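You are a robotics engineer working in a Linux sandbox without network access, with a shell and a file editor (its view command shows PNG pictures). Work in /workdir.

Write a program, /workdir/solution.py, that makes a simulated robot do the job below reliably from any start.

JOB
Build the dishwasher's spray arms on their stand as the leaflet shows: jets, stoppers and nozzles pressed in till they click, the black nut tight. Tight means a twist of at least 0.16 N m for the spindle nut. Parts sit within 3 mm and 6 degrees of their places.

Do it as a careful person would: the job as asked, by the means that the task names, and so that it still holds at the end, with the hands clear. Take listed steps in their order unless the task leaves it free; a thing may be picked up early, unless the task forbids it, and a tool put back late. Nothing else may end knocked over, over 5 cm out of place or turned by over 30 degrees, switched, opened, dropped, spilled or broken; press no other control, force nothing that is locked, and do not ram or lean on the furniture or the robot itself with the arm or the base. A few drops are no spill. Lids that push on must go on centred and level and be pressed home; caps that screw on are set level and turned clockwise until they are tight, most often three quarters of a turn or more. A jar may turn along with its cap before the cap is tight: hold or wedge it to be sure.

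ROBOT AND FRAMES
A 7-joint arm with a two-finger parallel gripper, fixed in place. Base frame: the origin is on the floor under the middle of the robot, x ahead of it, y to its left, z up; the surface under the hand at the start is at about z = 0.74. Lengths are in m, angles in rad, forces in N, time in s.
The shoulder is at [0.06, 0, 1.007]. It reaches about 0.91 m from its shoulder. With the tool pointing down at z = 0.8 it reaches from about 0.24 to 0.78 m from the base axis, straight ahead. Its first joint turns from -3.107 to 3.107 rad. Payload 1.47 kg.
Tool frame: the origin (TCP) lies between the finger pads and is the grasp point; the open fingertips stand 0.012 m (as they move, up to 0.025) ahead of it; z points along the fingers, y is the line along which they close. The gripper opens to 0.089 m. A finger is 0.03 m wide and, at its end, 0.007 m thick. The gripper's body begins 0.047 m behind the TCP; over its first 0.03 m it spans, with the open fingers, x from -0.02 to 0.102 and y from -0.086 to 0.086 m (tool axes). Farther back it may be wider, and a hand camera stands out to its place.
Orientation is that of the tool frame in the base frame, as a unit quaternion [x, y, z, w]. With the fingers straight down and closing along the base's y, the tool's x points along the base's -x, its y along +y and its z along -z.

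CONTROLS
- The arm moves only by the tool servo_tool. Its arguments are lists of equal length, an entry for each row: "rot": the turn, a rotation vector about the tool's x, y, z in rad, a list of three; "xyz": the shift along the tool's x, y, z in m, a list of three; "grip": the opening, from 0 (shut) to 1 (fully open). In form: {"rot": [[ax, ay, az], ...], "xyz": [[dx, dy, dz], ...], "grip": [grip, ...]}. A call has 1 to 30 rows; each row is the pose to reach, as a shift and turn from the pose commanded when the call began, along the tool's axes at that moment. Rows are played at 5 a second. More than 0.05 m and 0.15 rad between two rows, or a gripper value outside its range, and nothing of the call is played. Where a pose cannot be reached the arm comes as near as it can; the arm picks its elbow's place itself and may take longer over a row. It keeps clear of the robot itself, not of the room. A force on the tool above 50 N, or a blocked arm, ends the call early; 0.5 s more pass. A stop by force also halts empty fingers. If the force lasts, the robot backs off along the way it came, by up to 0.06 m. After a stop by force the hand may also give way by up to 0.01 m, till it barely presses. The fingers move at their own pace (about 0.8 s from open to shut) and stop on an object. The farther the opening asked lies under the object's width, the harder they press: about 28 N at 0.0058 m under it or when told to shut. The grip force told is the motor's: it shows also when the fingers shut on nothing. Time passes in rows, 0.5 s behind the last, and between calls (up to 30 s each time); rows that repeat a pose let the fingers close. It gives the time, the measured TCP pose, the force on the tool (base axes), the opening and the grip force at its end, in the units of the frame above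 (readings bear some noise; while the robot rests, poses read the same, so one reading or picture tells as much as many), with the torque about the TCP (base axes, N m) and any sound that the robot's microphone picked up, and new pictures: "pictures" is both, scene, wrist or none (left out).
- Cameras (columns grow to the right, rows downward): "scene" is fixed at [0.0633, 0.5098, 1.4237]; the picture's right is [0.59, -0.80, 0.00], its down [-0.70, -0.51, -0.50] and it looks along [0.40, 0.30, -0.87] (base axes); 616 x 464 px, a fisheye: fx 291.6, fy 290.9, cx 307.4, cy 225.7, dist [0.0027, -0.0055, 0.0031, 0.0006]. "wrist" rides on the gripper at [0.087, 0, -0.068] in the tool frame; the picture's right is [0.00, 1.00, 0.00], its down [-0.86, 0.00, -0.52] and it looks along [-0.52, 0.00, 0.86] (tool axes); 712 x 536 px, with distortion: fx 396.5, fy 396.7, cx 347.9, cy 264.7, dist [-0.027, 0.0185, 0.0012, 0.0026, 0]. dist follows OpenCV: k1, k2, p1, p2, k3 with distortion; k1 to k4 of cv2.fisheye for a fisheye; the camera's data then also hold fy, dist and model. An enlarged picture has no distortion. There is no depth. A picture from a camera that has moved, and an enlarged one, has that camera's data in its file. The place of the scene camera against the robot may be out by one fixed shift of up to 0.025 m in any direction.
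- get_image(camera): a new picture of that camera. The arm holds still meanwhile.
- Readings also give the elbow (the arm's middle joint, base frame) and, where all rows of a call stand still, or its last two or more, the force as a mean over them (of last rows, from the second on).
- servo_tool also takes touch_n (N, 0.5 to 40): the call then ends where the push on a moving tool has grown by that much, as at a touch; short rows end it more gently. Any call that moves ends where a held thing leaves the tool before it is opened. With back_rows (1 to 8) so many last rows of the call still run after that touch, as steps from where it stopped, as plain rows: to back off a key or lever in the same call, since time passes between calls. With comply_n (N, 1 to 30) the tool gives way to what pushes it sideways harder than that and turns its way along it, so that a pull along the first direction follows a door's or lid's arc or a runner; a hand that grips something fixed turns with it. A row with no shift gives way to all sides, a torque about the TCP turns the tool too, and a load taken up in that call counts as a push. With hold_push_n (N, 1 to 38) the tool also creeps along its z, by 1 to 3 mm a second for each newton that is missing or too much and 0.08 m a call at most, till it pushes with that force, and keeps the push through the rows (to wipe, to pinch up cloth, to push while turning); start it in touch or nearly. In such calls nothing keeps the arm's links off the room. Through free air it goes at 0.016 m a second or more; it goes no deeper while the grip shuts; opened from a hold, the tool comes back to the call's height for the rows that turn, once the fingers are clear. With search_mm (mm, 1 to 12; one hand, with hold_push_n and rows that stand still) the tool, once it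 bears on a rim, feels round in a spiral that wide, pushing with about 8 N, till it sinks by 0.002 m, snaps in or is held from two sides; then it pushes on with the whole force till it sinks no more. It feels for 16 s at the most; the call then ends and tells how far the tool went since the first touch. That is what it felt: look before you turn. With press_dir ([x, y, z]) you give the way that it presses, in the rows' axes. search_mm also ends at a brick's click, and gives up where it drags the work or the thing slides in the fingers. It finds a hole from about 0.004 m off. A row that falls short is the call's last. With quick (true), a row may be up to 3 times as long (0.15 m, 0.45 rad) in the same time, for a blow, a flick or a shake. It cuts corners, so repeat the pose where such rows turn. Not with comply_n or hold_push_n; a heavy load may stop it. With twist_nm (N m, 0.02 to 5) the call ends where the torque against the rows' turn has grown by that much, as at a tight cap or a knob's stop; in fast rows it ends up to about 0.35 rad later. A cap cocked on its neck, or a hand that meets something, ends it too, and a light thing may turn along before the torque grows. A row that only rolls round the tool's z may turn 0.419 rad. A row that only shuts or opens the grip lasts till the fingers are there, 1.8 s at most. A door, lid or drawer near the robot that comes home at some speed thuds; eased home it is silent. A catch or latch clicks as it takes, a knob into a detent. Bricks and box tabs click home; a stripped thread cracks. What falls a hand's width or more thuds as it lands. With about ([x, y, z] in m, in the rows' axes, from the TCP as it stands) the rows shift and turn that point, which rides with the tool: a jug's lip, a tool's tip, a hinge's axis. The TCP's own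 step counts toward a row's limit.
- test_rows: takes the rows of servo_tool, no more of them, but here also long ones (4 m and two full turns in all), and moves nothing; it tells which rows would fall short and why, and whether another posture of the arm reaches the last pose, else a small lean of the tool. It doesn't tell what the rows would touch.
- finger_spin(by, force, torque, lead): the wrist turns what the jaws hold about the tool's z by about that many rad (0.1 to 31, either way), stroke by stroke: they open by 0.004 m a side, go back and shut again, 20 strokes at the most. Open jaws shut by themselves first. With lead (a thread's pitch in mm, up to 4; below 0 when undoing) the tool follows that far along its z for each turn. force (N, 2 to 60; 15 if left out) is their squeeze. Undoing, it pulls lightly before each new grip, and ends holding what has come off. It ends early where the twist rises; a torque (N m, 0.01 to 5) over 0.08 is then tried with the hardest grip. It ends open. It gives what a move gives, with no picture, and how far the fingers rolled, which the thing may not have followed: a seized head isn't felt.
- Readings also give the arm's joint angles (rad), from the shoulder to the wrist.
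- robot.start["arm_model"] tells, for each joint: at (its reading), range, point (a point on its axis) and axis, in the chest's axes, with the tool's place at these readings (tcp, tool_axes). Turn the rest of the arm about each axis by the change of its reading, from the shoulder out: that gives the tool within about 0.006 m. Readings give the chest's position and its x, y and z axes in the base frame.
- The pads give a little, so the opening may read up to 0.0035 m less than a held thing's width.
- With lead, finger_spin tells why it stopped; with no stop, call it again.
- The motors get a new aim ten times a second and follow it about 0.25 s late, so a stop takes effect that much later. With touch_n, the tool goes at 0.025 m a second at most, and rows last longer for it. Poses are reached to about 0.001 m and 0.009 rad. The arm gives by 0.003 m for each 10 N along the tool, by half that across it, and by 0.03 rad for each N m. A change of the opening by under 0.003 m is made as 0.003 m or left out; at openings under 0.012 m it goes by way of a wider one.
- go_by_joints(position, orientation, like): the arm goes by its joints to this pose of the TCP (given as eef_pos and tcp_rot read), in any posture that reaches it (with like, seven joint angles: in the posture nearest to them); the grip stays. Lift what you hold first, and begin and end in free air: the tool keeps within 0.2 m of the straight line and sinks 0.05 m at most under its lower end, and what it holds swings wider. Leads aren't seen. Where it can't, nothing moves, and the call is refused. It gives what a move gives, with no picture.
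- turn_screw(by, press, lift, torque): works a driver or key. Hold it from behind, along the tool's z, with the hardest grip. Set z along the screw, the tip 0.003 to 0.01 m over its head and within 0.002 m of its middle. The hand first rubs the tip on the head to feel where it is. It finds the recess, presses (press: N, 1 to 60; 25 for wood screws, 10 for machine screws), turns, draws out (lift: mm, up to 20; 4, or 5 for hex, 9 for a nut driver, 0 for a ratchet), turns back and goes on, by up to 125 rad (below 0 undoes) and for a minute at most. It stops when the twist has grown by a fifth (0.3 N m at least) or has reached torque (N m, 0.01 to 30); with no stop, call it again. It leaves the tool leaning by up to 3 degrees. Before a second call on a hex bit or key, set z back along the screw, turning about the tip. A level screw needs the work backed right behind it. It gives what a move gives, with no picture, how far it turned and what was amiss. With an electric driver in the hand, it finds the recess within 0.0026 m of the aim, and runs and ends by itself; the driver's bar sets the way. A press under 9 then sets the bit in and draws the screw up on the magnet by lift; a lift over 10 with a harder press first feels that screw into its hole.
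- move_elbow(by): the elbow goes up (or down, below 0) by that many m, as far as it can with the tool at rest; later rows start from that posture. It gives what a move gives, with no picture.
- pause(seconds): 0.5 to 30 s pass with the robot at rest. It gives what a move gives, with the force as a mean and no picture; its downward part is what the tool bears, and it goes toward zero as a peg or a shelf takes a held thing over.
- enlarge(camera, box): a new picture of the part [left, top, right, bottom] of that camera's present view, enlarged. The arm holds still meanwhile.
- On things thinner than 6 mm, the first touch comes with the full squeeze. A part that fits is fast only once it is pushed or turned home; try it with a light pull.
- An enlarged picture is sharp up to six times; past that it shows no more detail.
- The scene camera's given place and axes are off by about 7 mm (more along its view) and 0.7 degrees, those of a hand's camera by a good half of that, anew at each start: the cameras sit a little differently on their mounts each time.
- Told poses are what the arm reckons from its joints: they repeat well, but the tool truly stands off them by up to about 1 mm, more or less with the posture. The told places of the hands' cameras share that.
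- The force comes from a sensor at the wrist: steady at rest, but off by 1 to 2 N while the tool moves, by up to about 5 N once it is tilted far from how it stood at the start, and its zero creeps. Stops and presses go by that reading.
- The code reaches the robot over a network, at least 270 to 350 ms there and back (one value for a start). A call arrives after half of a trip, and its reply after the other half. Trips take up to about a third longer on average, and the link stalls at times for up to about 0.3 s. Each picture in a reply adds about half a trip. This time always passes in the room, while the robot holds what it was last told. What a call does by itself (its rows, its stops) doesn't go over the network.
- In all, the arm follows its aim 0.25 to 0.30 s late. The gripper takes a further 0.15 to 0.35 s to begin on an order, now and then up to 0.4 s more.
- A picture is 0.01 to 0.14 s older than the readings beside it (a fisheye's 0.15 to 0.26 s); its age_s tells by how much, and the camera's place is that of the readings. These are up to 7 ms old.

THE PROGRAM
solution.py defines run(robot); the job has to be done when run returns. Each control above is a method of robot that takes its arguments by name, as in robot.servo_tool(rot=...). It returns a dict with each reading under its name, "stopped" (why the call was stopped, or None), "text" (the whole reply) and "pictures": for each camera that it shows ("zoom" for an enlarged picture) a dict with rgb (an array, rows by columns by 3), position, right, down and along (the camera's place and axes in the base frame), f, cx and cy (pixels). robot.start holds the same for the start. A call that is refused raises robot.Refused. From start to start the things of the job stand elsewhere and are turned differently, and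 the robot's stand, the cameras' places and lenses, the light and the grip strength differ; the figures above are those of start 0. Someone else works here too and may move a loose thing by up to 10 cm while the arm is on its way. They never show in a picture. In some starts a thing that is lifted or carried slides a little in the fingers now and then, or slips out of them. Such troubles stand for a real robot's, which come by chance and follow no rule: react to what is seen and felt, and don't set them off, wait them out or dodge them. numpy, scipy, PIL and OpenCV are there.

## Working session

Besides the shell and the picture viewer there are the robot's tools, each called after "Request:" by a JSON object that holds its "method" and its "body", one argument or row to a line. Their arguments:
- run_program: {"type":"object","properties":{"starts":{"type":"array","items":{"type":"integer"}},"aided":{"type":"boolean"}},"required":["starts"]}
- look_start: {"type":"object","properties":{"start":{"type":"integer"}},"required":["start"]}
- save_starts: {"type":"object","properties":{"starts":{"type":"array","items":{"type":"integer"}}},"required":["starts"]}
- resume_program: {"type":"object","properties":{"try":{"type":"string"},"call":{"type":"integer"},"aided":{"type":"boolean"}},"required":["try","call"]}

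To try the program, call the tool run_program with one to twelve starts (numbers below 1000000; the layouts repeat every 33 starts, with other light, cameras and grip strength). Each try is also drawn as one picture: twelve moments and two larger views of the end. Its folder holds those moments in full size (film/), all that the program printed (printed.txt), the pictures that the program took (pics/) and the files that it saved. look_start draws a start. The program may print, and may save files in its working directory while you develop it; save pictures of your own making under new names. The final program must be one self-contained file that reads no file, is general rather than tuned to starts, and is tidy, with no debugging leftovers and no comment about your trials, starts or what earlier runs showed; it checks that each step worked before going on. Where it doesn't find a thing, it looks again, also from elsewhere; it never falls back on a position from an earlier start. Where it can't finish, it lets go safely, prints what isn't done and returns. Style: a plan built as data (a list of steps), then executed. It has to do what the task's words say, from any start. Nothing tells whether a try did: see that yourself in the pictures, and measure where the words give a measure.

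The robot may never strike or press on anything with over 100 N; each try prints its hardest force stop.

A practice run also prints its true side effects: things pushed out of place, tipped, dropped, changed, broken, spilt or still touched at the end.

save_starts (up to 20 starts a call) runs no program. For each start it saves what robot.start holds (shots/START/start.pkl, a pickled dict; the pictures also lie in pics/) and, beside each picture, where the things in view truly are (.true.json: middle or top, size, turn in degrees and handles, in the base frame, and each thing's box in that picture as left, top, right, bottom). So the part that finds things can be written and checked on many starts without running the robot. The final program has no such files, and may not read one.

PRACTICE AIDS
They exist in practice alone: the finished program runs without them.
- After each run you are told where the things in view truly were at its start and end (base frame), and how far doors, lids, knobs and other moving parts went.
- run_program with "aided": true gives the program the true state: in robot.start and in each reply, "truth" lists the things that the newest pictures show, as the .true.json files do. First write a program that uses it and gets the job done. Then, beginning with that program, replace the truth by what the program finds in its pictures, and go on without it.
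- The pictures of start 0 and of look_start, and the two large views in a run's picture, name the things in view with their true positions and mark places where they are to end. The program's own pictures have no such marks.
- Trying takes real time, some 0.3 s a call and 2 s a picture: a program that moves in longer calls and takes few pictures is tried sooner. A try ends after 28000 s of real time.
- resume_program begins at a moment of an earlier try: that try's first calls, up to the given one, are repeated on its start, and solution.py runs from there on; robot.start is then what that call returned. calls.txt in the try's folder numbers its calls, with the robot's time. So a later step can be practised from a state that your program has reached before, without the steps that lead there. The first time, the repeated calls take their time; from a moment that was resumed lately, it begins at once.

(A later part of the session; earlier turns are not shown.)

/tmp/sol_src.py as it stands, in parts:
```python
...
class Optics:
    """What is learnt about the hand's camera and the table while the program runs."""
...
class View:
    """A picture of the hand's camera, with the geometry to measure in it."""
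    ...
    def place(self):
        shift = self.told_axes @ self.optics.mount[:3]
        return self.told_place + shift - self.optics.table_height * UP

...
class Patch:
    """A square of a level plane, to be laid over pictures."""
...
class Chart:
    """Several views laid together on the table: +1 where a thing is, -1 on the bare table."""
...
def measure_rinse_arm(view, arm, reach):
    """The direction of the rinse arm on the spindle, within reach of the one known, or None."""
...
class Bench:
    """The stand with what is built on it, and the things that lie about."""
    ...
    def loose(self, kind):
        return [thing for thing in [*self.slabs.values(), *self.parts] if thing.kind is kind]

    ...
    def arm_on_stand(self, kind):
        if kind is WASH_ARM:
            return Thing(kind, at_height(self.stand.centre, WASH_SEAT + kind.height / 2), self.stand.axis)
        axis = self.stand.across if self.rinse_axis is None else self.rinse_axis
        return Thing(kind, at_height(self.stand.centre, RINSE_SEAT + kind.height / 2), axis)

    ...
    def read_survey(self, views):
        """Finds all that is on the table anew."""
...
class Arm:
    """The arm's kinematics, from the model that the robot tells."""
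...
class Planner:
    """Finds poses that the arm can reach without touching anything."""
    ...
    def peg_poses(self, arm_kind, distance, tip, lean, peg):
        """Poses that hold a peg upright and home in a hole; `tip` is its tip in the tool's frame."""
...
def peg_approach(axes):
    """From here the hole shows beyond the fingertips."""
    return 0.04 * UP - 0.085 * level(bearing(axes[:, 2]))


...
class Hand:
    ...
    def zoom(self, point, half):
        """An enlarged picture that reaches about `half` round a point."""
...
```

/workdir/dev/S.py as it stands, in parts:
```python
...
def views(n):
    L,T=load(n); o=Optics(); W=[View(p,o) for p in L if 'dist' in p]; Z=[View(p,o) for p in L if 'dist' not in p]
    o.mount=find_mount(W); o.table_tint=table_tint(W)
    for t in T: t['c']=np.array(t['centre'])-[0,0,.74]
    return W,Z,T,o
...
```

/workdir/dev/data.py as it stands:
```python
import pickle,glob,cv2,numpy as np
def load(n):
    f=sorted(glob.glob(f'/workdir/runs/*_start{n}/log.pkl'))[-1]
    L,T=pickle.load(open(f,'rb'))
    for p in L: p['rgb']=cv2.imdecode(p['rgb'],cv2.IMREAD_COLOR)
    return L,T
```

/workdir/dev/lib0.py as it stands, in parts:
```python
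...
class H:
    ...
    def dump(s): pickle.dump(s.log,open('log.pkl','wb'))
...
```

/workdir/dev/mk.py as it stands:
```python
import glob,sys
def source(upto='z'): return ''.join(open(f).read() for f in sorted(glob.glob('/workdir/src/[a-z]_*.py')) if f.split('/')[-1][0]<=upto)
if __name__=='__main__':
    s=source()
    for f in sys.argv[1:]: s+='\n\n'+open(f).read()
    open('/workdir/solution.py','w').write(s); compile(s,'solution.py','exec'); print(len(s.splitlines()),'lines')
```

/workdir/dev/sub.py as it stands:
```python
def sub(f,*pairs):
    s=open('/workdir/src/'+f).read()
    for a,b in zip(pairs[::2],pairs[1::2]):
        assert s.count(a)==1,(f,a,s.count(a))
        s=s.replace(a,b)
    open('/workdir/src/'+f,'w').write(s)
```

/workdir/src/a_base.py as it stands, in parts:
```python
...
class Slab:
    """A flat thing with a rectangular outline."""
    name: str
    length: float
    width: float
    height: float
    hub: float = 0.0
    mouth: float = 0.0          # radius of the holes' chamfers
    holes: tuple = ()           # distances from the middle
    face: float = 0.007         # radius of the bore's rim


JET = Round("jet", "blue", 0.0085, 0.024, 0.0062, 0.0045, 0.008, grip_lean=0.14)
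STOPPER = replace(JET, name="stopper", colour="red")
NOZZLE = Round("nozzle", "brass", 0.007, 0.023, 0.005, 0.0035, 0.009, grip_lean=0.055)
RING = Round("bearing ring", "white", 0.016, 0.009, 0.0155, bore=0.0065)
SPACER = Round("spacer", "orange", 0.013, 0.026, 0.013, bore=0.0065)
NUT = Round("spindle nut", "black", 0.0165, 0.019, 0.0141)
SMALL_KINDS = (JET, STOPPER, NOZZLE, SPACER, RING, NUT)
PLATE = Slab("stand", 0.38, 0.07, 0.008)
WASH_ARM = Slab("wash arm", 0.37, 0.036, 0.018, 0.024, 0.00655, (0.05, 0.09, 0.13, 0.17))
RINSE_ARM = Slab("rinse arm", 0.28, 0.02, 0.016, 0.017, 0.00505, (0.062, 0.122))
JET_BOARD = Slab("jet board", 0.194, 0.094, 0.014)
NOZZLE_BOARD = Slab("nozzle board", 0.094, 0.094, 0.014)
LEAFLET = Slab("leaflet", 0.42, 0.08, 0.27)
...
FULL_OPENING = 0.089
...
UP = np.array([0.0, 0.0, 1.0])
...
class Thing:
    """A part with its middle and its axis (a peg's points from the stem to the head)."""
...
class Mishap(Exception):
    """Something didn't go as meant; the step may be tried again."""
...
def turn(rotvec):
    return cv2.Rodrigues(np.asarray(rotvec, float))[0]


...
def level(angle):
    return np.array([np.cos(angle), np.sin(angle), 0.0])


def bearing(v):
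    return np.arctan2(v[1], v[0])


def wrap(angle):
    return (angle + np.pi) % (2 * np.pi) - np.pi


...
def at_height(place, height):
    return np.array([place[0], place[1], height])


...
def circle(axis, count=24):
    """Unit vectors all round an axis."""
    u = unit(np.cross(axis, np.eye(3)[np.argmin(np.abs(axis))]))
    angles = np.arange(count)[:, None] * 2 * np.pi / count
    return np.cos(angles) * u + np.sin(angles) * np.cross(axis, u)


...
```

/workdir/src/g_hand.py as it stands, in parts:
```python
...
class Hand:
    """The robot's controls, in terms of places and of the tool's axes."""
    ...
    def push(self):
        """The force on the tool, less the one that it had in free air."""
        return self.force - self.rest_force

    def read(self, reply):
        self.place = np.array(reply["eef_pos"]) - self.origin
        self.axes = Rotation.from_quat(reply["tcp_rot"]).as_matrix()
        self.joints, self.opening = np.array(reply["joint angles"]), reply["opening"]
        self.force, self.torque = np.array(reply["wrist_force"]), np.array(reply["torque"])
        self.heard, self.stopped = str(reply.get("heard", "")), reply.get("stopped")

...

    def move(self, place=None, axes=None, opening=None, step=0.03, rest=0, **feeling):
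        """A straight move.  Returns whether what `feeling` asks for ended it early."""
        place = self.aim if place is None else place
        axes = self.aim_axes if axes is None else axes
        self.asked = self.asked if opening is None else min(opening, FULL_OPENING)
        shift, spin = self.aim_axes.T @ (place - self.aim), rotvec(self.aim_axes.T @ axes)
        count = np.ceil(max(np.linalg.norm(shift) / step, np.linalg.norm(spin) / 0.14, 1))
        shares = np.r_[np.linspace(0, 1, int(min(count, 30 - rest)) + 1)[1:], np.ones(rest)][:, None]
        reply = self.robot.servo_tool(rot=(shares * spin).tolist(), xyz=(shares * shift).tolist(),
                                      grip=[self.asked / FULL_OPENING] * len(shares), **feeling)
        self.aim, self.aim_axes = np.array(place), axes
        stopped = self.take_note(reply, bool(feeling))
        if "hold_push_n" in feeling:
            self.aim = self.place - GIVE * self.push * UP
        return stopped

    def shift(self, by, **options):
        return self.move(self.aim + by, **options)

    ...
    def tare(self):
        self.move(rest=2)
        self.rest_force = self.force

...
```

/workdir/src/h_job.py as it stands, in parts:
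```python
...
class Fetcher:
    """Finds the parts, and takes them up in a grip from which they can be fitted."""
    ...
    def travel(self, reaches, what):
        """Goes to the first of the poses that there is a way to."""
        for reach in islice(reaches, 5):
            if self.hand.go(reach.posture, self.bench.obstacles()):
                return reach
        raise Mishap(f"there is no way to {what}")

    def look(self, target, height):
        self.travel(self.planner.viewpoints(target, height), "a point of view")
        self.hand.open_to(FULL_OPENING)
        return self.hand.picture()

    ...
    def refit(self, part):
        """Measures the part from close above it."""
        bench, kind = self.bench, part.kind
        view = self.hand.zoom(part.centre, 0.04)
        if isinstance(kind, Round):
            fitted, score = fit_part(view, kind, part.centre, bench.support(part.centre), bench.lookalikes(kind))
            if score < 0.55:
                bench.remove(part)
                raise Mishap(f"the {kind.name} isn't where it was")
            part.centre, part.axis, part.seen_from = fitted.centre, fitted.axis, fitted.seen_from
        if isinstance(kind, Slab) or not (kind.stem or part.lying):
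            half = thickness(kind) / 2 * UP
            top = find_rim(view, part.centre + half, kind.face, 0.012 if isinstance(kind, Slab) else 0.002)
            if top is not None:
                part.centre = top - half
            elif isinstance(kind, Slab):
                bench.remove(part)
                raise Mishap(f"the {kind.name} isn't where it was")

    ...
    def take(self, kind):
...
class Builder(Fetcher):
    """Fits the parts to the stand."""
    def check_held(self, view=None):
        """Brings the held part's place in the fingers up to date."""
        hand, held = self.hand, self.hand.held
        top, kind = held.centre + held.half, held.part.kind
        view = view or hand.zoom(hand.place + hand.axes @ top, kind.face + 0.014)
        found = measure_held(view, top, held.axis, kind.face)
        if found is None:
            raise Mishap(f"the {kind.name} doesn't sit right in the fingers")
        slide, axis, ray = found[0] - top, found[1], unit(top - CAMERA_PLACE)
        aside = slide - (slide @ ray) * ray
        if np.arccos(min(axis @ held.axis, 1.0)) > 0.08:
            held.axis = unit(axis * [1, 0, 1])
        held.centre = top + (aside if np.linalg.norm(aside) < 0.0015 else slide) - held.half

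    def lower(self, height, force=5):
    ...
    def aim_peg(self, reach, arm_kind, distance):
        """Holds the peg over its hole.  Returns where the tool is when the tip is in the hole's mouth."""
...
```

```bash
cd /workdir; ls; ls shots | head -50 | tr '\n' ' '; cat dev/S.py; sed -n 1,43p runs/030_start0/log.txt | cut -c1-200; sed -n 326,351p runs/030_start0/log.txt | cut -c1-170
```

```text
dev
pics
runs
shots
solution.py
src
start0
0 1 10 11 12 13 14 15 16 17 18 19 2 20 21 22 23 24 25 26 27 28 29 3 30 31 32 4 5 6 7 8 9 import mk,pickle,time,sys
import os
with open(f'/tmp/sol_src{os.getpid()}.py','w') as f_: f_.write(mk.source())
os.replace(f_.name,'/tmp/sol_src.py')
sys.path.insert(0,'/tmp')
import sol_src
from sol_src import *
from data import load
np.set_printoptions(precision=4,suppress=True,linewidth=170)
def views(n):
    L,T=load(n); o=Optics(); W=[View(p,o) for p in L if 'dist' in p]; Z=[View(p,o) for p in L if 'dist' not in p]
    o.mount=find_mount(W); o.table_tint=table_tint(W)
    for t in T: t['c']=np.array(t['centre'])-[0,0,.74]
    return W,Z,T,o
KIND={k.name:k for k in SMALL_KINDS+(PLATE,JET_BOARD,WASH_ARM,RINSE_ARM,NOZZLE_BOARD,LEAFLET)}
def bench(n,D={}):
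    if not D: D.update(pickle.load(open('/workdir/dev/bench.pkl','rb')))
    d=D[n]; arm=Arm(pickle.load(open(f'/workdir/shots/{n%33}/start.pkl','rb'))); b=Bench(arm.shoulder); b.chart=d['chart']; b.stand=Thing(PLATE,*d['stand'])
    b.leaflet=d['leaflet'] and Thing(LEAFLET,*d['leaflet']); b.slabs={KIND[k]:Thing(KIND[k],c,a) for k,c,a in d['slabs']}; b.parts=[Thing(KIND[k],c,a) for k,c,a in d['parts']]
    return b,arm,Planner(arm,b)
0 STEP find the stand and the parts 0s
13  survey ['jet board', 'wash arm', 'rinse arm', 'nozzle board'] True 0 {'jet': 6, 'stopper': 2, 'nozzle': 4, 'spacer': 1, 'bearing ring': 2, 'spindle nut': 1}
16   rim 21.0 [453.3 313.5  30. ] [ 1. -1.  0.]
19   rim 21.0 [453.3 313.5  30. ] [-2.2 -1.6  0. ]
24   rim 21.0 [453.3 313.5  30. ] [-0.7 -2.3  0. ]
24  stand [452.3 311.6   4. ] -45.023234096385096 mount [-0.0006 -0.0029 -0.0062  0.0088  0.0007 -0.001 ]
24 STEP clear the stand 78s
28     mv [374.6 349.2 156.6] d [-0.4 -0.1 -0.3] F [ 0.1 -0.2  0.2] T [ 0.04 -0.03  0.05] o 26.5
30   refit jet [400.4 371.3  16.2] [-0.  -0.8  0. ] -0.0 [0.93]
31  grip jet [400.4 370.5  16.2] [0.16 0.99 0.  ] ready True lean -0.14 roll 0.0 shift -0.015 op 0.027
32     mv [403.2 387.   35.9] d [0.1 0.  0.1] F [-0.1 -0.3  0.3] T [ 0.03 -0.03  0.  ] o 26.5
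33     mv [403.1 386.9  35.7] d [ 0.  -0.1 -0.1] F [ 0.  -0.3  0.4] T [ 0.03 -0.02  0.  ] o 16.8
39    servo_tool None stopped in row 1: the force on the tool changed by as much as was aske
39     mv [516.1 125.   27.7] d [0.  0.  0.1] F [-0.1  0.   0.2] T [ 0.04 -0.02 -0.02] o 16.8
41     mv [516.1 125.   27.7] d [ 0.   0.  -0.5] F [-0.2 -0.1 -0.1] T [ 0.05 -0.01 -0.02] o 26.7
42  put jet [500.  120.1   8.2]
42 STEP put the bearing ring over the spindle 129s
45     mv [534.  126.6 157.2] d [-0.5  0.2  0.3] F [-0.1 -0.2  0. ] T [ 0.01 -0.02  0.05] o 88.3
47     mv [534.  126.6 157.2] d [-0.5  0.2  0.3] F [-0.1 -0.1  0. ] T [ 0.   -0.03  0.04] o 41.6
50   rim 15.5 [569.8 134.2   9. ] [ 0.3 -0.9  0. ]
50   refit bearing ring [570.4 135.    4.5] [-0.3 -1.7  0. ] 0.0 [0.87]
51  grip bearing ring [570.1 133.3   4.5] [0. 0. 1.] ready True lean 0.0 roll 0.0 shift 0.0 op 0.042
52     mv [570.  134.   25.5] d [-0.1  0.7  0.1] F [ 0.3 -0.1  0.1] T [ 0.   -0.01  0.  ] o 41.6
53     mv [569.6 134.   25.2] d [-0.5  0.7 -0.2] F [ 0.2 -0.2 -0.1] T [ 0.01 -0.01  0.  ] o 30.8
57   held 15.5 [ 0.   0.  16.4] (array([ 1. ,  0.1, -0.6]), array([-0.001,  0.005, -0.   ]))
59     mv [451.3 311.7 153.5] d [-0.8  0.2 -0.1] F [-0.1 -0.1  0.5] T [ 0.04 -0.08  0.  ] o 30.8
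60     mv [451.8 311.6  82.1] d [-0.3  0.1  0.1] F [0.5 0.2 0.1] T [ 0.01 -0.02  0.  ] o 30.8
62     mv [451.9 311.6  82.2] d [-0.2  0.1  0.1] F [0.2 0.2 0.2] T [ 0.02 -0.04  0.  ] o 43.3
63 STEP put the wash arm over the spindle 194s
65     mv [521.5 355.4 257.1] d [-0.6  0.3  0.2] F [-0.1 -0.2 -0.2] T [ 0.05 -0.08  0.05] o 88.8
67     mv [521.5 355.4 257.1] d [-0.6  0.3  0.2] F [-0.1 -0.2 -0.2] T [ 0.05 -0.08  0.05] o 46.1
69   rim 7.0 [555.1 373.8  18. ] [-2.2  0.6  0. ]
69   refit wash arm [555.1 373.8   9. ] [-2.2  0.6  0. ] 0.0 []
70  grip wash arm [552.8 374.4   9. ] [-0.73  0.68  0.  ] ready True lean 0.0 roll 0.0 shift -0.04 op 0.046
71     mv [523.2 402.   25.3] d [-0.2  0.5  0.3] F [ 0.2 -0.1  0. ] T [ 0.04 -0.01  0.  ] o 46.1
72     mv [523.1 401.8  25.2] d [-0.3  0.3  0.2] F [0.3 0.2 0.1] T [-0.03 -0.01  0.02] o 36.0
78   held 7.0 [-40.   0.   7.] (array([-6.9,  0.3,  4.4]), array([-0.043, -0.02 ,  0.001]))
80     mv [481.  283.6 153.4] d [0.3 0.  0.2] F [0.1 0.4 0. ] T [-0.07 -0.09 -0.01] o 36.0
81    servo_tool None stopped in row 8: the force on the tool changed by as much as was aske
81     mv [480.9 283.3 130.8] d [0.  0.  0.1] F [-0.1 -0.1  0.2] T [-0.04 -0.11 -0.01] o 36.0
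82     mv [481.1 283.3 130.6] d [0.2 0.  1.9] F [ 0.5 -2.8  3.9] T [ 0.01 -0.02  0.05] o 36.0
84     mv [481.5 282.5  64. ] d [0.5 0.  1.8] F [ 0.3 -0.3  3.7] T [ 0.05 -0.05 -0.02] o 36.0
86     mv [480.7 282.4  64.3] d [-0.3 -0.1  0.3] F [-0.2 -0.2  2.8] T [ 0.03 -0.07 -0.02] o 47.6
513 STEP set the nut on the spindle 846s
516     mv [585.1 171.7 157. ] d [ 0.4 -0.3  0.1] F [-0.1  0.1  0. ] T [ 0.   -0.08  0.05] o 88.8
518     mv [585.1 171.7 157. ] d [ 0.4 -0.3  0.1] F [-0.2  0.2  0.1] T [-0.02 -0.08  0.03] o 42.8
520   rim 14.1 [623.4 183.1  19. ] None
520   refit spindle nut [621.1 185.2   9.5] [ 2.3 -2.2  0. ] 0.0 [0.76]
521  grip spindle nut [623.4 183.1   9.5] [0. 0. 1.] ready True lean 0.0 roll 0.0 shift 0.0 op 0.043
522     mv [623.3 183.7  26.9] d [-0.1  0.6 -0.4] F [ 0.   0.1 -0.2] T [-0.01 -0.04 -0.02] o 42.8
523     mv [623.5 183.8  27.4] d [0.1 0.7 0.1] F [-0.1  0.  -0.1] T [-0.01 -0.04 -0.01] o 32.8
527   held 14.1 [0.  0.  8.3] (array([-2.4,  0.1, -0.1]), array([-0.001,  0.012,  0.   ]))
529     mv [453.7 313.1 155.4] d [-0.4 -0.1  0.2] F [-0.1  0.  -0.1] T [ 0.   -0.03 -0.01] o 32.8
530    servo_tool None stopped in row 5: the force on the tool changed by as much as was aske
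530     mv [454.4 313.3 143.9] d [0.  0.  0.1] F [0.3 0.4 0.4] T [-0.03 -0.08 -0.02] o 32.8
531     mv [454.4 313.3 143.9] d [0.  0.  2.1] F [-1.4 -0.8  4.1] T [-0.09 -0.02 -0.02] o 32.8
533    servo_tool None stopped in row 3: the force on the tool changed by as much as was aske
533     mv [454.4 313.3 143.9] d [0.  0.  0.3] F [0.6 0.6 1.1] T [-0.04 -0.06 -0.02] o 32.8
534     mv [454.4 313.3 143.9] d [0.  0.  2.3] F [1.3 1.2 3.2] T [-0.08 -0.03 -0.01] o 32.8
536    servo_tool None stopped in row 2: the force on the tool changed by as much as was aske
536     mv [454.4 313.3 143.9] d [0.  0.  0.4] F [0.2 0.3 1.3] T [-0.03 -0.06 -0.01] o 32.8
537     mv [454.4 313.3 143.9] d [0.  0.  2.4] F [-1.2 -0.8  4.1] T [-0.06 -0.03 -0.01] o 32.8
539     mv [454.4 313.3 143.9] d [0. 0. 0.] F [0.1 0.1 0.1] T [-0.01 -0.02 -0.01] o 46.1
540 STEP tighten the nut 875s
543    finger_spin None the twist at the wrist rose to the torque asked for
544     mv [452.5 311.1 138.5] d [0. 0. 0.] F [-0.1 -0.3  0. ] T [ 0.06 -0.05  0.  ] o 34.0
545     mv [452.5 311.  138.5] d [ 0.  -0.1  0. ] F [ 0.  -0.6 -0.2] T [ 0.12 -0.04  0.23] o 34.0
546     mv [452.5 311.  138.5] d [ 0.  -0.1  0. ] F [-0.1 -0.7 -0.2] T [ 0.14 -0.06  0.27] o 34.0
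547     mv [452.4 311.  138.5] d [-0.1 -0.1  0. ] F [ 0.2  0.2 -0.1] T [-0.01 -0.01  0.  ] o 50.0
```

```bash
cd /workdir/dev; cat > e1.py <<'EOF'
from sub import sub
sub('a_base.py','face: float = 0.007  ','face: float = 0.00665','0.024, 0.0062,','0.024, 0.0066,','0.023, 0.005,','0.023, 0.00508,','0.009, 0.0155,','0.009, 0.01555,','0.026, 0.013,','0.026, 0.0125,')
sub('h_job.py','0.012 if isinstance(kind, Slab) else 0.002)','0.012 if isinstance(kind, Slab) else 0.004)',
'''        held.centre = top + (aside if np.linalg.norm(aside) < 0.0015 else slide) - held.half
''','''        trust = 1.0 if np.linalg.norm(aside) > 0.0015 else 0.7 * isinstance(kind, Round)
        held.centre = top + aside + trust * (slide - aside) - held.half
''')
sub('g_hand.py','''    def move(self, place=None, axes=None, opening=None, step=0.03, rest=0, **feeling):
        """A straight move.  Returns whether what `feeling` asks for ended it early."""
''','''    def move(self, place=None, axes=None, opening=None, step=0.03, rest=0, sway=0.0, **feeling):
        """A straight move, which may end in a small level circle of radius `sway`.

        Returns whether what `feeling` asks for ended it early.
        """
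''','''        shares = np.r_[np.linspace(0, 1, int(min(count, 30 - rest)) + 1)[1:], np.ones(rest)][:, None]
        reply = self.robot.servo_tool(rot=(shares * spin).tolist(), xyz=(shares * shift).tolist(),
                                      grip=[self.asked / FULL_OPENING] * len(shares), **feeling)
''','''        after = np.r_[sway * circle(UP, 7)[:7 * bool(sway)] @ self.aim_axes, np.zeros((rest, 3))]
        shares = np.linspace(0, 1, int(min(count, 30 - len(after))) + 1)[1:, None]
        shifts, spins = np.r_[shares * shift, shift + after], np.r_[shares * spin, spin + 0 * after]
        reply = self.robot.servo_tool(rot=spins.tolist(), xyz=shifts.tolist(),
                                      grip=[self.asked / FULL_OPENING] * len(shifts), **feeling)
''')
EOF
python3 e1.py
cat > log.py <<'EOF'
import pickle, time, traceback, zlib, collections
np.set_printoptions(precision=4, suppress=True, linewidth=200)
_F=open('log.txt','w'); _N=[0]; _V=[]; _T0=time.time(); _TM=collections.Counter(); _ST={}
G=globals()
def L(*a): print(_N[0],*a,file=_F,flush=True)
def mm(v): return np.round(1000*np.asarray(v),1)
_KINDS={k.name:k for k in SMALL_KINDS+(PLATE,JET_BOARD,WASH_ARM,RINSE_ARM,NOZZLE_BOARD,LEAFLET)}
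def _enc(o):
    if isinstance(o,(Round,Slab)): return ('@k',o.name)
    if isinstance(o,Chart): return ('@c',o.patch.centre,o.patch.half,o.patch.cell,zlib.compress(o.table.tobytes()))
    if isinstance(o,(Thing,Bench,Arm,Optics)): return ('@o',type(o).__name__,{k:_enc(v) for k,v in vars(o).items()})
    if isinstance(o,dict): return {_enc(k):_enc(v) for k,v in o.items()}
    if isinstance(o,(list,tuple,set)): return type(o)(_enc(v) for v in o)
    return o.copy() if isinstance(o,np.ndarray) else o
def _dec(o):
    if isinstance(o,tuple) and o and isinstance(o[0],str) and o[0][0]=='@':
        if o[0]=='@k': return _KINDS[o[1]]
        if o[0]=='@c':
            c=Chart.__new__(Chart); c.patch=Patch(o[1],(o[2]+.5)*o[3],o[3]); c.table=np.frombuffer(zlib.decompress(o[4]),np.uint8).reshape(2*o[2]+1,-1).copy(); return c
        r=G[o[1]].__new__(G[o[1]]); vars(r).update({k:_dec(v) for k,v in o[2].items()}); return r
    if isinstance(o,dict): return {_dec(k):_dec(v) for k,v in o.items()}
    if isinstance(o,(list,tuple,set)): return type(o)(_dec(v) for v in o)
    return o
class _R:
    def __init__(s,r): s._r=r; s.start=r.start; s.Refused=r.Refused; s.last=r.start
    def __getattr__(s,n):
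        f=getattr(s._r,n)
        def g(**k):
            _N[0]+=1; t=time.time()
            try: r=f(**k)
            except s.Refused as e: L('REFUSED',n,str(e)[:200]); raise
            _TM[n]+=time.time()-t; s.last=r
            if r.get('heard') or (r.get('stopped') and 'as much as' not in r['stopped']): L('  ',n,r.get('heard'),(r.get('stopped') or '')[:70])
            if n=='finger_spin': L('  spin',r.get('fingers rolled'),mm(r['eef_pos']))
            return r
        return g
def _wrap(o,n,post):
    f=o[n] if isinstance(o,dict) else getattr(o,n)
    def g(*a,**k):
        r=f(*a,**k); post(r,*a,**k); return r
    if isinstance(o,dict): o[n]=g
    else: setattr(o,n,g)
def _pic(r,h,*a):
    r.n=_N[0]; p=dict(r.picture); p['rgb']=cv2.imencode('.jpg',p['rgb'][...,::-1],[1,96])[1]; _V.append((_N[0],p,r.opening))
_wrap(Hand,'picture',_pic); _wrap(Hand,'zoom',_pic)
def _mv(r,h,*a,**k):
    if k.get('rest') or k.get('touch_n') or k.get('opening')==0: L('    mv',mm(h.place),'d',mm(h.place-h.aim),'F',h.push.round(1),'T',h.torque,'o',mm(h.opening),'touch'*r)
_wrap(Hand,'move',_mv)
_wrap(G,'find_rim',lambda r,v,near,rad,*a:L('  rim',mm(rad),mm(near),None if r is None else mm(r-near)))
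_wrap(G,'measure_rinse_arm',lambda r,v,arm,*a:L('  rinse',None if r is None else round(wrap(bearing(r)-bearing(_B.bench.stand.across)),3)))
_wrap(G,'measure_held',lambda r,v,c,ax,rad:L('  held',mm(rad),mm(c),None if r is None else '%s %s'%(mm(r[0]-c),(r[1]-ax).round(3))))
_wrap(Fetcher,'hover_over',lambda g,s,p:L(' grip',p.kind.name,mm(p.centre),p.axis.round(2),'ready',g.hold.ready,'lean',g.hold.lean,'roll',g.hold.roll,'shift',g.hold.shift,'op',g.opening))
_wrap(Fetcher,'put_down',lambda p,s:L(' put',p.kind.name,mm(p.centre)))
_wrap(Fetcher,'measure_stand',lambda p,s:L(' stand',mm(s.bench.stand.centre),np.degrees(bearing(s.bench.stand.axis)),'mount',s.hand.optics.mount))
_wrap(Bench,'read_survey',lambda r,b,v:L(' survey',[k.name for k in b.slabs],b.leaflet is not None,len(b.clutter),{k.name:len(b.loose(k)) for k in SMALL_KINDS}))
_refit=Fetcher.refit
def _rf(s,p):
    c,a=p.centre,p.axis; fp=G['fit_part']; sc=[]
    def w(*x): r=fp(*x); sc.append(round(float(r[1]),2)); return r
    G['fit_part']=w
    try: _refit(s,p)
    finally: G['fit_part']=fp; L('  refit',p.kind.name,mm(c),mm(p.centre-c),round(wrap(bearing(p.axis)-bearing(a)),2),sc)
Fetcher.refit=_rf
_attempt=attempt
def attempt(b,step,*a,**k):
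    G['_B']=b; L('STEP',step.name,'%.0fs'%(time.time()-_T0))
    _ST[_N[0]]=_enc((step.name,b.arm,b.bench,b.hand.optics,b.hand.asked,{k:v for k,v in b.hand.lens.items() if k!='rgb'},b.hand.lens['rgb'].shape))
    pickle.dump(_ST,open('states.pkl','wb'))
    return _attempt(b,step,*a,**k)
def restore(robot,tag,call):
    import glob
    name,arm,bench,optics,asked,lens,shape=_dec(pickle.load(open(glob.glob(f'/workdir/runs/{tag}*')[0]+'/states.pkl','rb'))[call])
    return assemble(robot,arm,bench,optics,asked,dict(lens,rgb=np.zeros(shape,np.uint8)),call),name
def assemble(robot,arm,bench,optics,asked,lens,call):
    _N[0]=call; robot.start=dict(robot.start,pictures={'wrist':lens}); b=Builder.__new__(Builder); b.arm,b.bench=arm,bench; b.hand=h=Hand(robot,arm); h.optics=optics; h.asked=asked
    h.read(robot.start); h.aim=h.place; b.planner=Planner(arm,bench); G['_B']=b
    return b
_mi=Mishap.__init__
def _m(s,*a): _mi(s,*a); L('MISHAP',*a)
Mishap.__init__=_m
_run=run
def run(robot):
    try: _run(_R(robot))
    except Exception: traceback.print_exc(); traceback.print_exc(file=_F)
    L('END %.0fs'%(time.time()-_T0),'cpu %.0f'%time.process_time(),{k:round(v) for k,v in _TM.items()}); o=_B.hand.optics
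    pickle.dump((_V,o.mount,o.table_tint),open('views.pkl','wb'))
EOF
cat > x1.py <<'EOF'
def _run(robot):
    s0=pickle.load(open('/workdir/shots/0/start.pkl','rb')); arm=Arm(s0); bench=Bench(arm.shoulder)
    V,mount,tint_=pickle.load(open('/workdir/runs/030_start0/views.pkl','rb')); o=Optics(mount,tint_); W=[]
    for n,p,op in V:
        if n<=13: p['rgb']=np.ascontiguousarray(cv2.imdecode(p['rgb'],1)[...,::-1]); W.append(View(p,o,op))
    bench.stand=Thing(PLATE,np.array([.4523,.3116,.004]),level(np.radians(-45.0232)))
    bench.read_survey(W); bench.parts=bench.loose(NOZZLE); bench.slabs.pop(WASH_ARM); bench.slabs.pop(RINSE_ARM); bench.stacked=6
    bench.filled={(WASH_ARM,s*d) for d in WASH_ARM.holes for s in (1,-1)}
    b=assemble(robot,arm,bench,o,0.05,s0['pictures']['wrist'],548); hand=b.hand
    bench.rinse_axis=measure_rinse_arm(b.look(bench.stand.centre,0.36),bench.arm_on_stand(RINSE_ARM),1.5)
    held=b.take(NOZZLE); d=0.122
    reach=b.travel(b.planner.peg_poses(RINSE_ARM,d,held.centre-held.half,held.upright_lean,NOZZLE),'hole')
    for roll,sway,along,across in [(0,0,-7,0),(0,0,0,0),(.07,0,0,0),(0,1,0,0),(.07,1,0,0),(.07,1,1.2,0),(.07,1,-1.2,0),(.07,1,0,1.2),(.07,1,0,-1.2),(.11,1,0,0)]:
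        mouth=b.aim_peg(reach,RINSE_ARM,d); tip=hand.aim_axes@(held.centre-held.half); hole=mouth+tip
        out=level(bearing(hole-bench.stand.centre)); bench.rinse_axis=out; fwd=level(bearing(hand.axes[:,2]))
        axes=turn(roll*np.cross(UP,out))@hand.aim_axes; mouth=hole-axes@(held.centre-held.half)+.001*(along*out+across*fwd)
        hand.move(mouth+.006*UP,axes); hand.tare(); hand.move(mouth-.004*UP,rest=2); R=[]
        for i in range(14):
            R.append('%.1f/%.1f(%.1f,%.1f)'%(1000*(mouth[2]-hand.place[2]),hand.push[2],hand.push@out,hand.push@fwd))
            if hand.push[2]>9.5 or 'snap' in hand.heard: break
            hand.shift(.00012*hand.push*[1,1,0]-.002*UP,rest=2,sway=.001*sway)
        L('EXP',roll,sway,along,across,' '.join(R),'drift',mm([(hand.place-mouth)@out,(hand.place-mouth)@fwd]),'arm',round(wrap(bearing(out)-bearing(bench.stand.across)),3))
        if 'snap' in hand.heard: break
        hand.move(at_height(hand.aim,mouth[2]+.015),step=.003); hand.move(reach.place+peg_approach(reach.axes),reach.axes)
EOF
python3 mk.py log.py x1.py
```

```text
2060 lines
```

Request:
{"method": "resume_program", "body": {
  "try": "030_start0",
  "call": 548
}}

```text
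start 0: the program ran to its end; ended at 1409 s after 175 calls; force stops 0; side effects: wa nozzle2 is still touched; picture: runs/031_start0/film.png
truly, at the start (base frame, m): bearing ring middle [0.57, 0.134, 0.744], turned 30.0 degrees; wash arm middle [0.553, 0.374, 0.749], turned 138.0 degrees; spacer middle [0.778, 0.053, 0.753], turned -165.0 degrees; rinse arm middle [0.358, 0.278, 0.748], turned -39.0 degrees; bearing ring middle [0.676, -0.085, 0.744], turned -159.0 degrees; wash jet middle [0.363, 0.656, 0.749], turned 111.0 degrees; wash jet middle [0.424, 0.636, 0.748], turned 148.0 degrees; wash jet middle [0.481, 0.358, 0.748], turned 26.0 degrees; wash jet middle [0.121, 0.415, 0.748], turned 146.0 degrees; wash jet middle [0.4, 0.37, 0.756], turned -100.0 degrees; wash jet middle [0.419, 0.544, 0.748], turned 75.0 degrees; flush stopper middle [0.208, 0.682, 0.748], turned -154.0 degrees; flush stopper middle [0.383, 0.452, 0.748], turned -178.0 degrees; rinse nozzle middle [0.721, -0.045, 0.747], turned 98.0 degrees; rinse nozzle middle [0.424, 0.099, 0.747], turned -21.0 degrees; rinse nozzle middle [0.73, 0.212, 0.747], turned -33.0 degrees
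truly, at the end (base frame, m): wash arm middle [0.452, 0.311, 0.788], turned -45.0 degrees; spacer middle [0.452, 0.311, 0.81], turned -122.0 degrees; rinse arm middle [0.452, 0.311, 0.831], turned -121.0 degrees; bearing ring middle [0.452, 0.311, 0.843], turned -100.0 degrees; wash jet middle [0.544, 0.219, 0.801], turned -145.0 degrees; wash jet middle [0.36, 0.403, 0.801], turned 159.0 degrees; wash jet middle [0.516, 0.247, 0.801], turned -95.0 degrees; wash jet middle [0.389, 0.374, 0.801], turned 179.0 degrees; wash jet middle [0.417, 0.346, 0.801], turned 163.0 degrees; wash jet middle [0.488, 0.276, 0.801], turned -101.0 degrees; flush stopper middle [0.572, 0.191, 0.801], turned -152.0 degrees; rinse nozzle middle [0.721, -0.045, 0.747], turned 98.0 degrees; rinse nozzle middle [0.424, 0.099, 0.747], turned -21.0 degrees; rinse nozzle middle [0.478, 0.458, 0.882], turned 125.0 degrees; rinse nozzle middle [0.765, 0.121, 0.747], turned -88.0 degrees; spindle nut middle [0.452, 0.311, 0.859], turned 30.0 degrees
```

```bash
cd /workdir/runs/031_start0; grep -E "EXP|rinse|rim|held|END|MISHAP|Error" log.txt | cut -c1-420
```

```text
0  survey ['jet board', 'wash arm', 'rinse arm', 'nozzle board'] True 0 {'jet': 6, 'stopper': 2, 'nozzle': 4, 'spacer': 1, 'bearing ring': 2, 'spindle nut': 1}
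551   rinse 0.002
563   rim 5.0 [538.5 398.   99. ] [0.5 1.2 0. ]
564   held 5.1 [-3.9  0.  22.2] [ 0.   0.1 -0.3] [0.    0.002 0.006]
566   rim 5.0 [539.  399.1  99. ] [-0.4 -0.3  0. ]
566   held 5.1 [-3.9  0.1 22. ] [ 0.1  0.  -0.1] [0.    0.003 0.005]
575 EXP 0 0 -7 0 4.0/0.0(-0.1,0.1) 5.8/0.4(-0.4,0.1) 7.4/1.7(-0.8,0.2) 8.1/3.5(-1.2,0.1) 8.9/6.1(-2.4,-0.0) 9.3/7.6(-0.9,0.4) 10.0/10.5(-1.3,0.1) drift [0.3 0.8] arm 0.006
578   rim 5.0 [538.1 398.4  99. ] [0. 0. 0.]
579   held 5.1 [-3.8  0.1 22. ] [ 0.  0. -0.] [0.    0.002 0.005]
581   rim 5.0 [538.1 398.4  99. ] [ 0.1 -0.2  0. ]
581   held 5.1 [-3.8  0.1 22. ] [ 0. -0. -0.] [0.    0.002 0.005]
591 EXP 0 0 0 0 4.1/0.3(0.1,0.1) 5.9/0.5(-0.3,0.1) 7.4/1.8(-0.1,0.3) 8.5/3.1(-0.5,0.2) 9.2/5.1(-1.2,0.1) 10.0/7.2(-1.8,0.3) 10.5/8.9(-0.6,0.4) 10.5/10.5(-0.6,0.1) drift [0.4 0.8] arm 0.006
594   rim 5.0 [538.1 398.3  99. ] [-7.4  7.1  0. ]
595   held 5.1 [-3.8  0.1 21.9] [-0. -0.  0.] [0.    0.001 0.001]
597   rim 5.0 [530.7 405.4  99. ] [-0.4 -0.   0. ]
597   held 5.1 [-3.8  0.1 22. ] [ 0. -0. -0.] [0.    0.002 0.001]
607 EXP 0.07 0 0 0 3.6/0.3(0.0,0.0) 5.9/0.5(-0.3,-0.0) 7.6/1.7(-0.2,0.3) 8.3/3.1(-0.4,0.1) 9.2/4.9(-1.8,0.8) 9.8/7.3(-2.3,0.3) 10.2/8.9(-0.9,0.4) 10.9/10.6(-1.2,0.4) drift [0.1 1. ] arm 0.091
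610   rim 5.0 [530.4 405.3  99. ] [ 2.1 -1.5  0. ]
611   held 5.1 [-3.8  0.1 22. ] [0. 0. 0.] [0.    0.001 0.007]
613   rim 5.0 [532.5 403.9  99. ] [-0.3 -0.1  0. ]
613   held 5.1 [-3.8  0.1 22. ] [ 0.1 -0.  -0. ] [0.    0.002 0.008]
622 EXP 0 1 0 0 4.0/0.0(0.1,0.2) 5.6/0.2(0.2,0.1) 7.3/1.0(0.7,0.1) 8.4/2.8(-0.4,0.5) 9.2/5.5(-0.9,0.2) 9.7/7.0(0.0,0.5) 10.3/10.0(-1.2,0.3) drift [0.6 1. ] arm 0.069
625   rim 5.0 [532.4 403.6  99. ] [-6.9  6.   0. ]
626   held 5.1 [-3.7  0.1 22. ] [-0.1 -0.   0.1] [ 0.    -0.006  0.002]
628   rim 5.0 [525.5 409.5  99. ] [-0.3 -0.2  0. ]
628   held 5.1 [-3.8  0.1 22. ] [ 0.  0. -0.] [ 0.    -0.003  0.005]
638 EXP 0.07 1 0 0 4.2/0.2(-0.2,0.2) 6.0/0.5(-0.1,-0.0) 7.6/1.5(0.3,0.1) 8.6/3.3(-0.4,0.2) 9.2/5.5(-1.4,0.7) 10.1/7.7(-0.0,0.5) 10.6/9.5(-0.1,0.4) 11.2/12.2(-1.1,0.5) drift [0.1 0.9] arm 0.144
641   rim 5.0 [525.4 409.3  99. ] [-7.4  5.4  0. ]
642   held 5.1 [-3.7  0.1 22. ] [ 0.  -0.  -0.1] [-0.    -0.005 -0.004]
644   rim 5.0 [518.  414.7  99. ] [-0.2 -0.4  0. ]
644   held 5.1 [-3.7  0.1 21.9] [ 0.1  0.  -0.1] [-0.    -0.005 -0.005]
656 EXP 0.07 1 1.2 0 4.1/-0.1(-0.1,0.1) 6.3/0.1(-2.1,-0.4) 7.7/0.7(-2.0,0.1) 9.6/2.4(-1.9,0.3) 10.5/3.5(-1.3,-0.1) 11.3/5.1(-2.3,0.4) 12.4/7.2(-2.8,0.5) 13.1/8.1(-0.8,0.4) 14.6/9.3(-2.7,0.1) 15.5/10.0(-1.8,0.2) drift [-1.3  0.4] arm 0.211
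659   rim 5.0 [518.6 414.   99. ] [0.  0.4 0. ]
660   held 5.1 [-3.7  0.1 21.9] [ 0.2 -0.  -0.5] [-0.006 -0.01  -0.067]
662   rim 5.0 [518.6 414.4  99. ] [-0.1 -0.2  0. ]
662   held 5.1 [-3.6  0.  21.5] [ 0.1 -0.  -0.1] [-0.006 -0.01  -0.07 ]
671 EXP 0.07 1 -1.2 0 4.3/-0.1(0.1,0.1) 5.9/0.2(0.2,-0.3) 7.1/2.1(-0.6,0.1) 8.3/4.4(-1.4,0.3) 8.8/6.0(-1.2,0.2) 9.3/8.7(-0.7,0.3) 9.8/10.0(-1.5,0.6) drift [0.5 0.5] arm 0.211
674   rim 5.0 [518.6 414.   99. ] [ 3.6 -2.   0. ]
675   held 5.1 [-3.5  0.  21.5] [ 0.1  0.  -0. ] [-0.006 -0.009 -0.066]
677   rim 5.0 [522.2 412.   99. ] [-0.3 -0.2  0. ]
677   held 5.1 [-3.4  0.1 21.4] [-0. -0.  0.] [-0.006 -0.006 -0.069]
688 EXP 0.07 1 0 1.2 4.0/0.0(2.1,-0.3) 5.7/0.3(1.3,-0.1) 7.9/0.8(-0.4,0.1) 9.0/2.1(0.1,0.1) 10.3/4.5(-1.6,0.6) 11.4/6.0(-1.8,0.5) 11.9/7.5(-0.2,0.5) 13.2/8.5(-0.7,0.5) 14.4/9.9(-1.4,0.6) drift [0.5 0.6] arm 0.176
691   rim 5.0 [522.2 411.6  99. ] [ 1.1 -0.3  0. ]
692   held 5.1 [-3.4  0.1 21.5] [0.  0.  0.3] [-0.003 -0.001 -0.044]
694   rim 5.0 [523.3 411.3  99. ] [-0.3  0.1  0. ]
694   held 5.1 [-3.4  0.1 21.7] [ 0. -0. -0.] [-0.003  0.    -0.039]
704 EXP 0.07 1 0 -1.2 4.2/0.3(0.4,0.0) 6.0/0.0(0.3,-0.1) 7.7/1.5(0.9,-0.1) 8.6/3.4(-0.6,0.3) 9.4/6.0(-1.4,0.2) 9.9/7.2(0.2,-0.1) 10.5/9.2(-2.5,0.1) 11.3/11.5(-1.1,-0.1) drift [0.6 0.8] arm 0.165
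707   rim 5.0 [523.2 410.8  99. ] [-8.5  5.7  0. ]
708   held 5.1 [-3.4  0.1 21.7] [ 0.1 -0.  -0.1] [-0.003 -0.011 -0.044]
710   rim 5.0 [514.8 416.6  99. ] [-0.4 -0.   0. ]
710   held 5.1 [-3.3  0.1 21.6] [-0. -0. -0.] [-0.003 -0.004 -0.042]
721 EXP 0.11 1 0 0 4.1/0.1(1.0,-0.3) 5.9/0.3(1.0,0.0) 7.8/0.9(-0.3,0.2) 9.5/2.8(-0.3,0.2) 10.4/3.4(1.1,-0.2) 11.3/5.7(-1.5,0.3) 12.3/8.0(-2.2,0.7) 13.6/7.9(-0.1,0.1) 14.6/10.3(-1.7,0.1) drift [0.7 0.7] arm 0.247
723 END 1195s cpu 11 {'go_by_joints': 9, 'servo_tool': 468, 'get_image': 2, 'enlarge': 32}
```

```bash
cd /workdir/dev; python3 - <<'EOF'
s=open('x1.py').read()
i=s.index('    for roll,sway')
open('x0.py','w').write(s[:i])
s=s[:i]+'''    for step,along,across in [(.0007,0,0),(.0007,0,0),(.03,0,0),(.0007,0,-1.5),(.0007,0,1.5),(.0007,1.5,0),(.0007,-1.5,0)]:
        mouth=b.aim_peg(reach,RINSE_ARM,d); tcp,ax=_LV[0].tool; loc=held.centre-held.half; hole=mouth-hand.aim+tcp+ax@loc
        out=level(bearing(hole-bench.stand.centre)); bench.rinse_axis=out; fwd=level(bearing(hand.axes[:,2])); B=np.array([out,fwd,UP])
        mouth=mouth+.001*(along*out+across*fwd); L('EXP',step,along,across,'arm',round(wrap(bearing(out)-bearing(bench.stand.across)),3))
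        def rep(pic=True):
            L('EXP   tip',mm(B@(hand.place+hand.axes@loc-hole)),'F',(B@hand.push).round(1))
            if pic:
                hand.zoom(hole+.012*UP,.02)
                L('EXP      ',[(t['name'],t['centre'],t.get('turn')) for t in robot.last.get('truth',[]) if 'rinse' in t['name']])
        hand.move(mouth+.003*UP); hand.tare(); rep()
        hand.move(mouth-.004*UP,step=step,rest=2); rep()
        hand.move(mouth-.012*UP,step=.001,rest=2); rep()
        hand.move(at_height(hand.aim,mouth[2]+.004),step=.001); hand.move(reach.place+peg_approach(reach.axes),reach.axes)
_LV=[None]
_wrap(Hand,'zoom',lambda r,*a:_LV.__setitem__(0,r))
'''
open('x2.py','w').write(s)
EOF
python3 mk.py log.py x2.py; python3 -c "
import json,glob
f=glob.glob('/workdir/shots/0/pics/*wrist*.true.json')[0]; print(open(f).read()[:600])"
```

```text
2063 lines
{"time_s": 0.0, "things": [{"name": "bearing ring", "centre": [0.57, 0.134, 0.744], "size": [0.032, 0.032, 0.009], "yaw": 30.0, "tilt": 0, "foot_top_z": [0.74, 0.749], "box": [328, 270, 352, 294]}, {"name": "wash arm", "centre": [0.553, 0.374, 0.749], "size": [0.37, 0.048, 0.018], "yaw": 138.0, "tilt": 0, "foot_top_z": [0.74, 0.758], "box": [408, 162, 665, 360]}, {"name": "spacer", "centre": [0.778, 0.053, 0.753], "size": [0.026, 0.026, 0.026], "yaw": -165.0, "tilt": 0, "foot_top_z": [0.74, 0.766], "box": [282, 381, 299, 404]}, {"name": "rinse arm", "centre": [0.358, 0.278, 0.748], "size": [0.
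```

Request:
{"method": "resume_program", "body": {
  "try": "030_start0",
  "call": 548,
  "aided": true
}}

```text
start 0: the program ran to its end; ended at 1250 s after 105 calls; force stops 0; side effects: wa nozzle2 is still touched; picture: runs/032_start0/film.png
truly, at the start (base frame, m): bearing ring middle [0.57, 0.134, 0.744], turned 30.0 degrees; wash arm middle [0.553, 0.374, 0.749], turned 138.0 degrees; spacer middle [0.778, 0.053, 0.753], turned -165.0 degrees; rinse arm middle [0.358, 0.278, 0.748], turned -39.0 degrees; bearing ring middle [0.676, -0.085, 0.744], turned -159.0 degrees; wash jet middle [0.363, 0.656, 0.749], turned 111.0 degrees; wash jet middle [0.424, 0.636, 0.748], turned 148.0 degrees; wash jet middle [0.481, 0.358, 0.748], turned 26.0 degrees; wash jet middle [0.121, 0.415, 0.748], turned 146.0 degrees; wash jet middle [0.4, 0.37, 0.756], turned -100.0 degrees; wash jet middle [0.419, 0.544, 0.748], turned 75.0 degrees; flush stopper middle [0.208, 0.682, 0.748], turned -154.0 degrees; flush stopper middle [0.383, 0.452, 0.748], turned -178.0 degrees; rinse nozzle middle [0.721, -0.045, 0.747], turned 98.0 degrees; rinse nozzle middle [0.424, 0.099, 0.747], turned -21.0 degrees; rinse nozzle middle [0.73, 0.212, 0.747], turned -33.0 degrees
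truly, at the end (base frame, m): wash arm middle [0.452, 0.311, 0.788], turned -45.0 degrees; spacer middle [0.452, 0.312, 0.81], turned -127.0 degrees; rinse arm middle [0.452, 0.311, 0.831], turned -119.0 degrees; bearing ring middle [0.452, 0.311, 0.843], turned -98.0 degrees; wash jet middle [0.544, 0.219, 0.801], turned -145.0 degrees; wash jet middle [0.36, 0.403, 0.801], turned 159.0 degrees; wash jet middle [0.516, 0.248, 0.801], turned -95.0 degrees; wash jet middle [0.388, 0.374, 0.801], turned 179.0 degrees; wash jet middle [0.417, 0.346, 0.801], turned 163.0 degrees; wash jet middle [0.488, 0.276, 0.801], turned -101.0 degrees; flush stopper middle [0.573, 0.191, 0.801], turned -152.0 degrees; rinse nozzle middle [0.721, -0.045, 0.747], turned 98.0 degrees; rinse nozzle middle [0.479, 0.458, 0.882], turned 127.0 degrees; rinse nozzle middle [0.765, 0.121, 0.747], turned -88.0 degrees; spindle nut middle [0.452, 0.311, 0.859], turned 30.0 degrees; leaflet middle [0.708, 0.527, 0.873], turned -46.0 degrees
```

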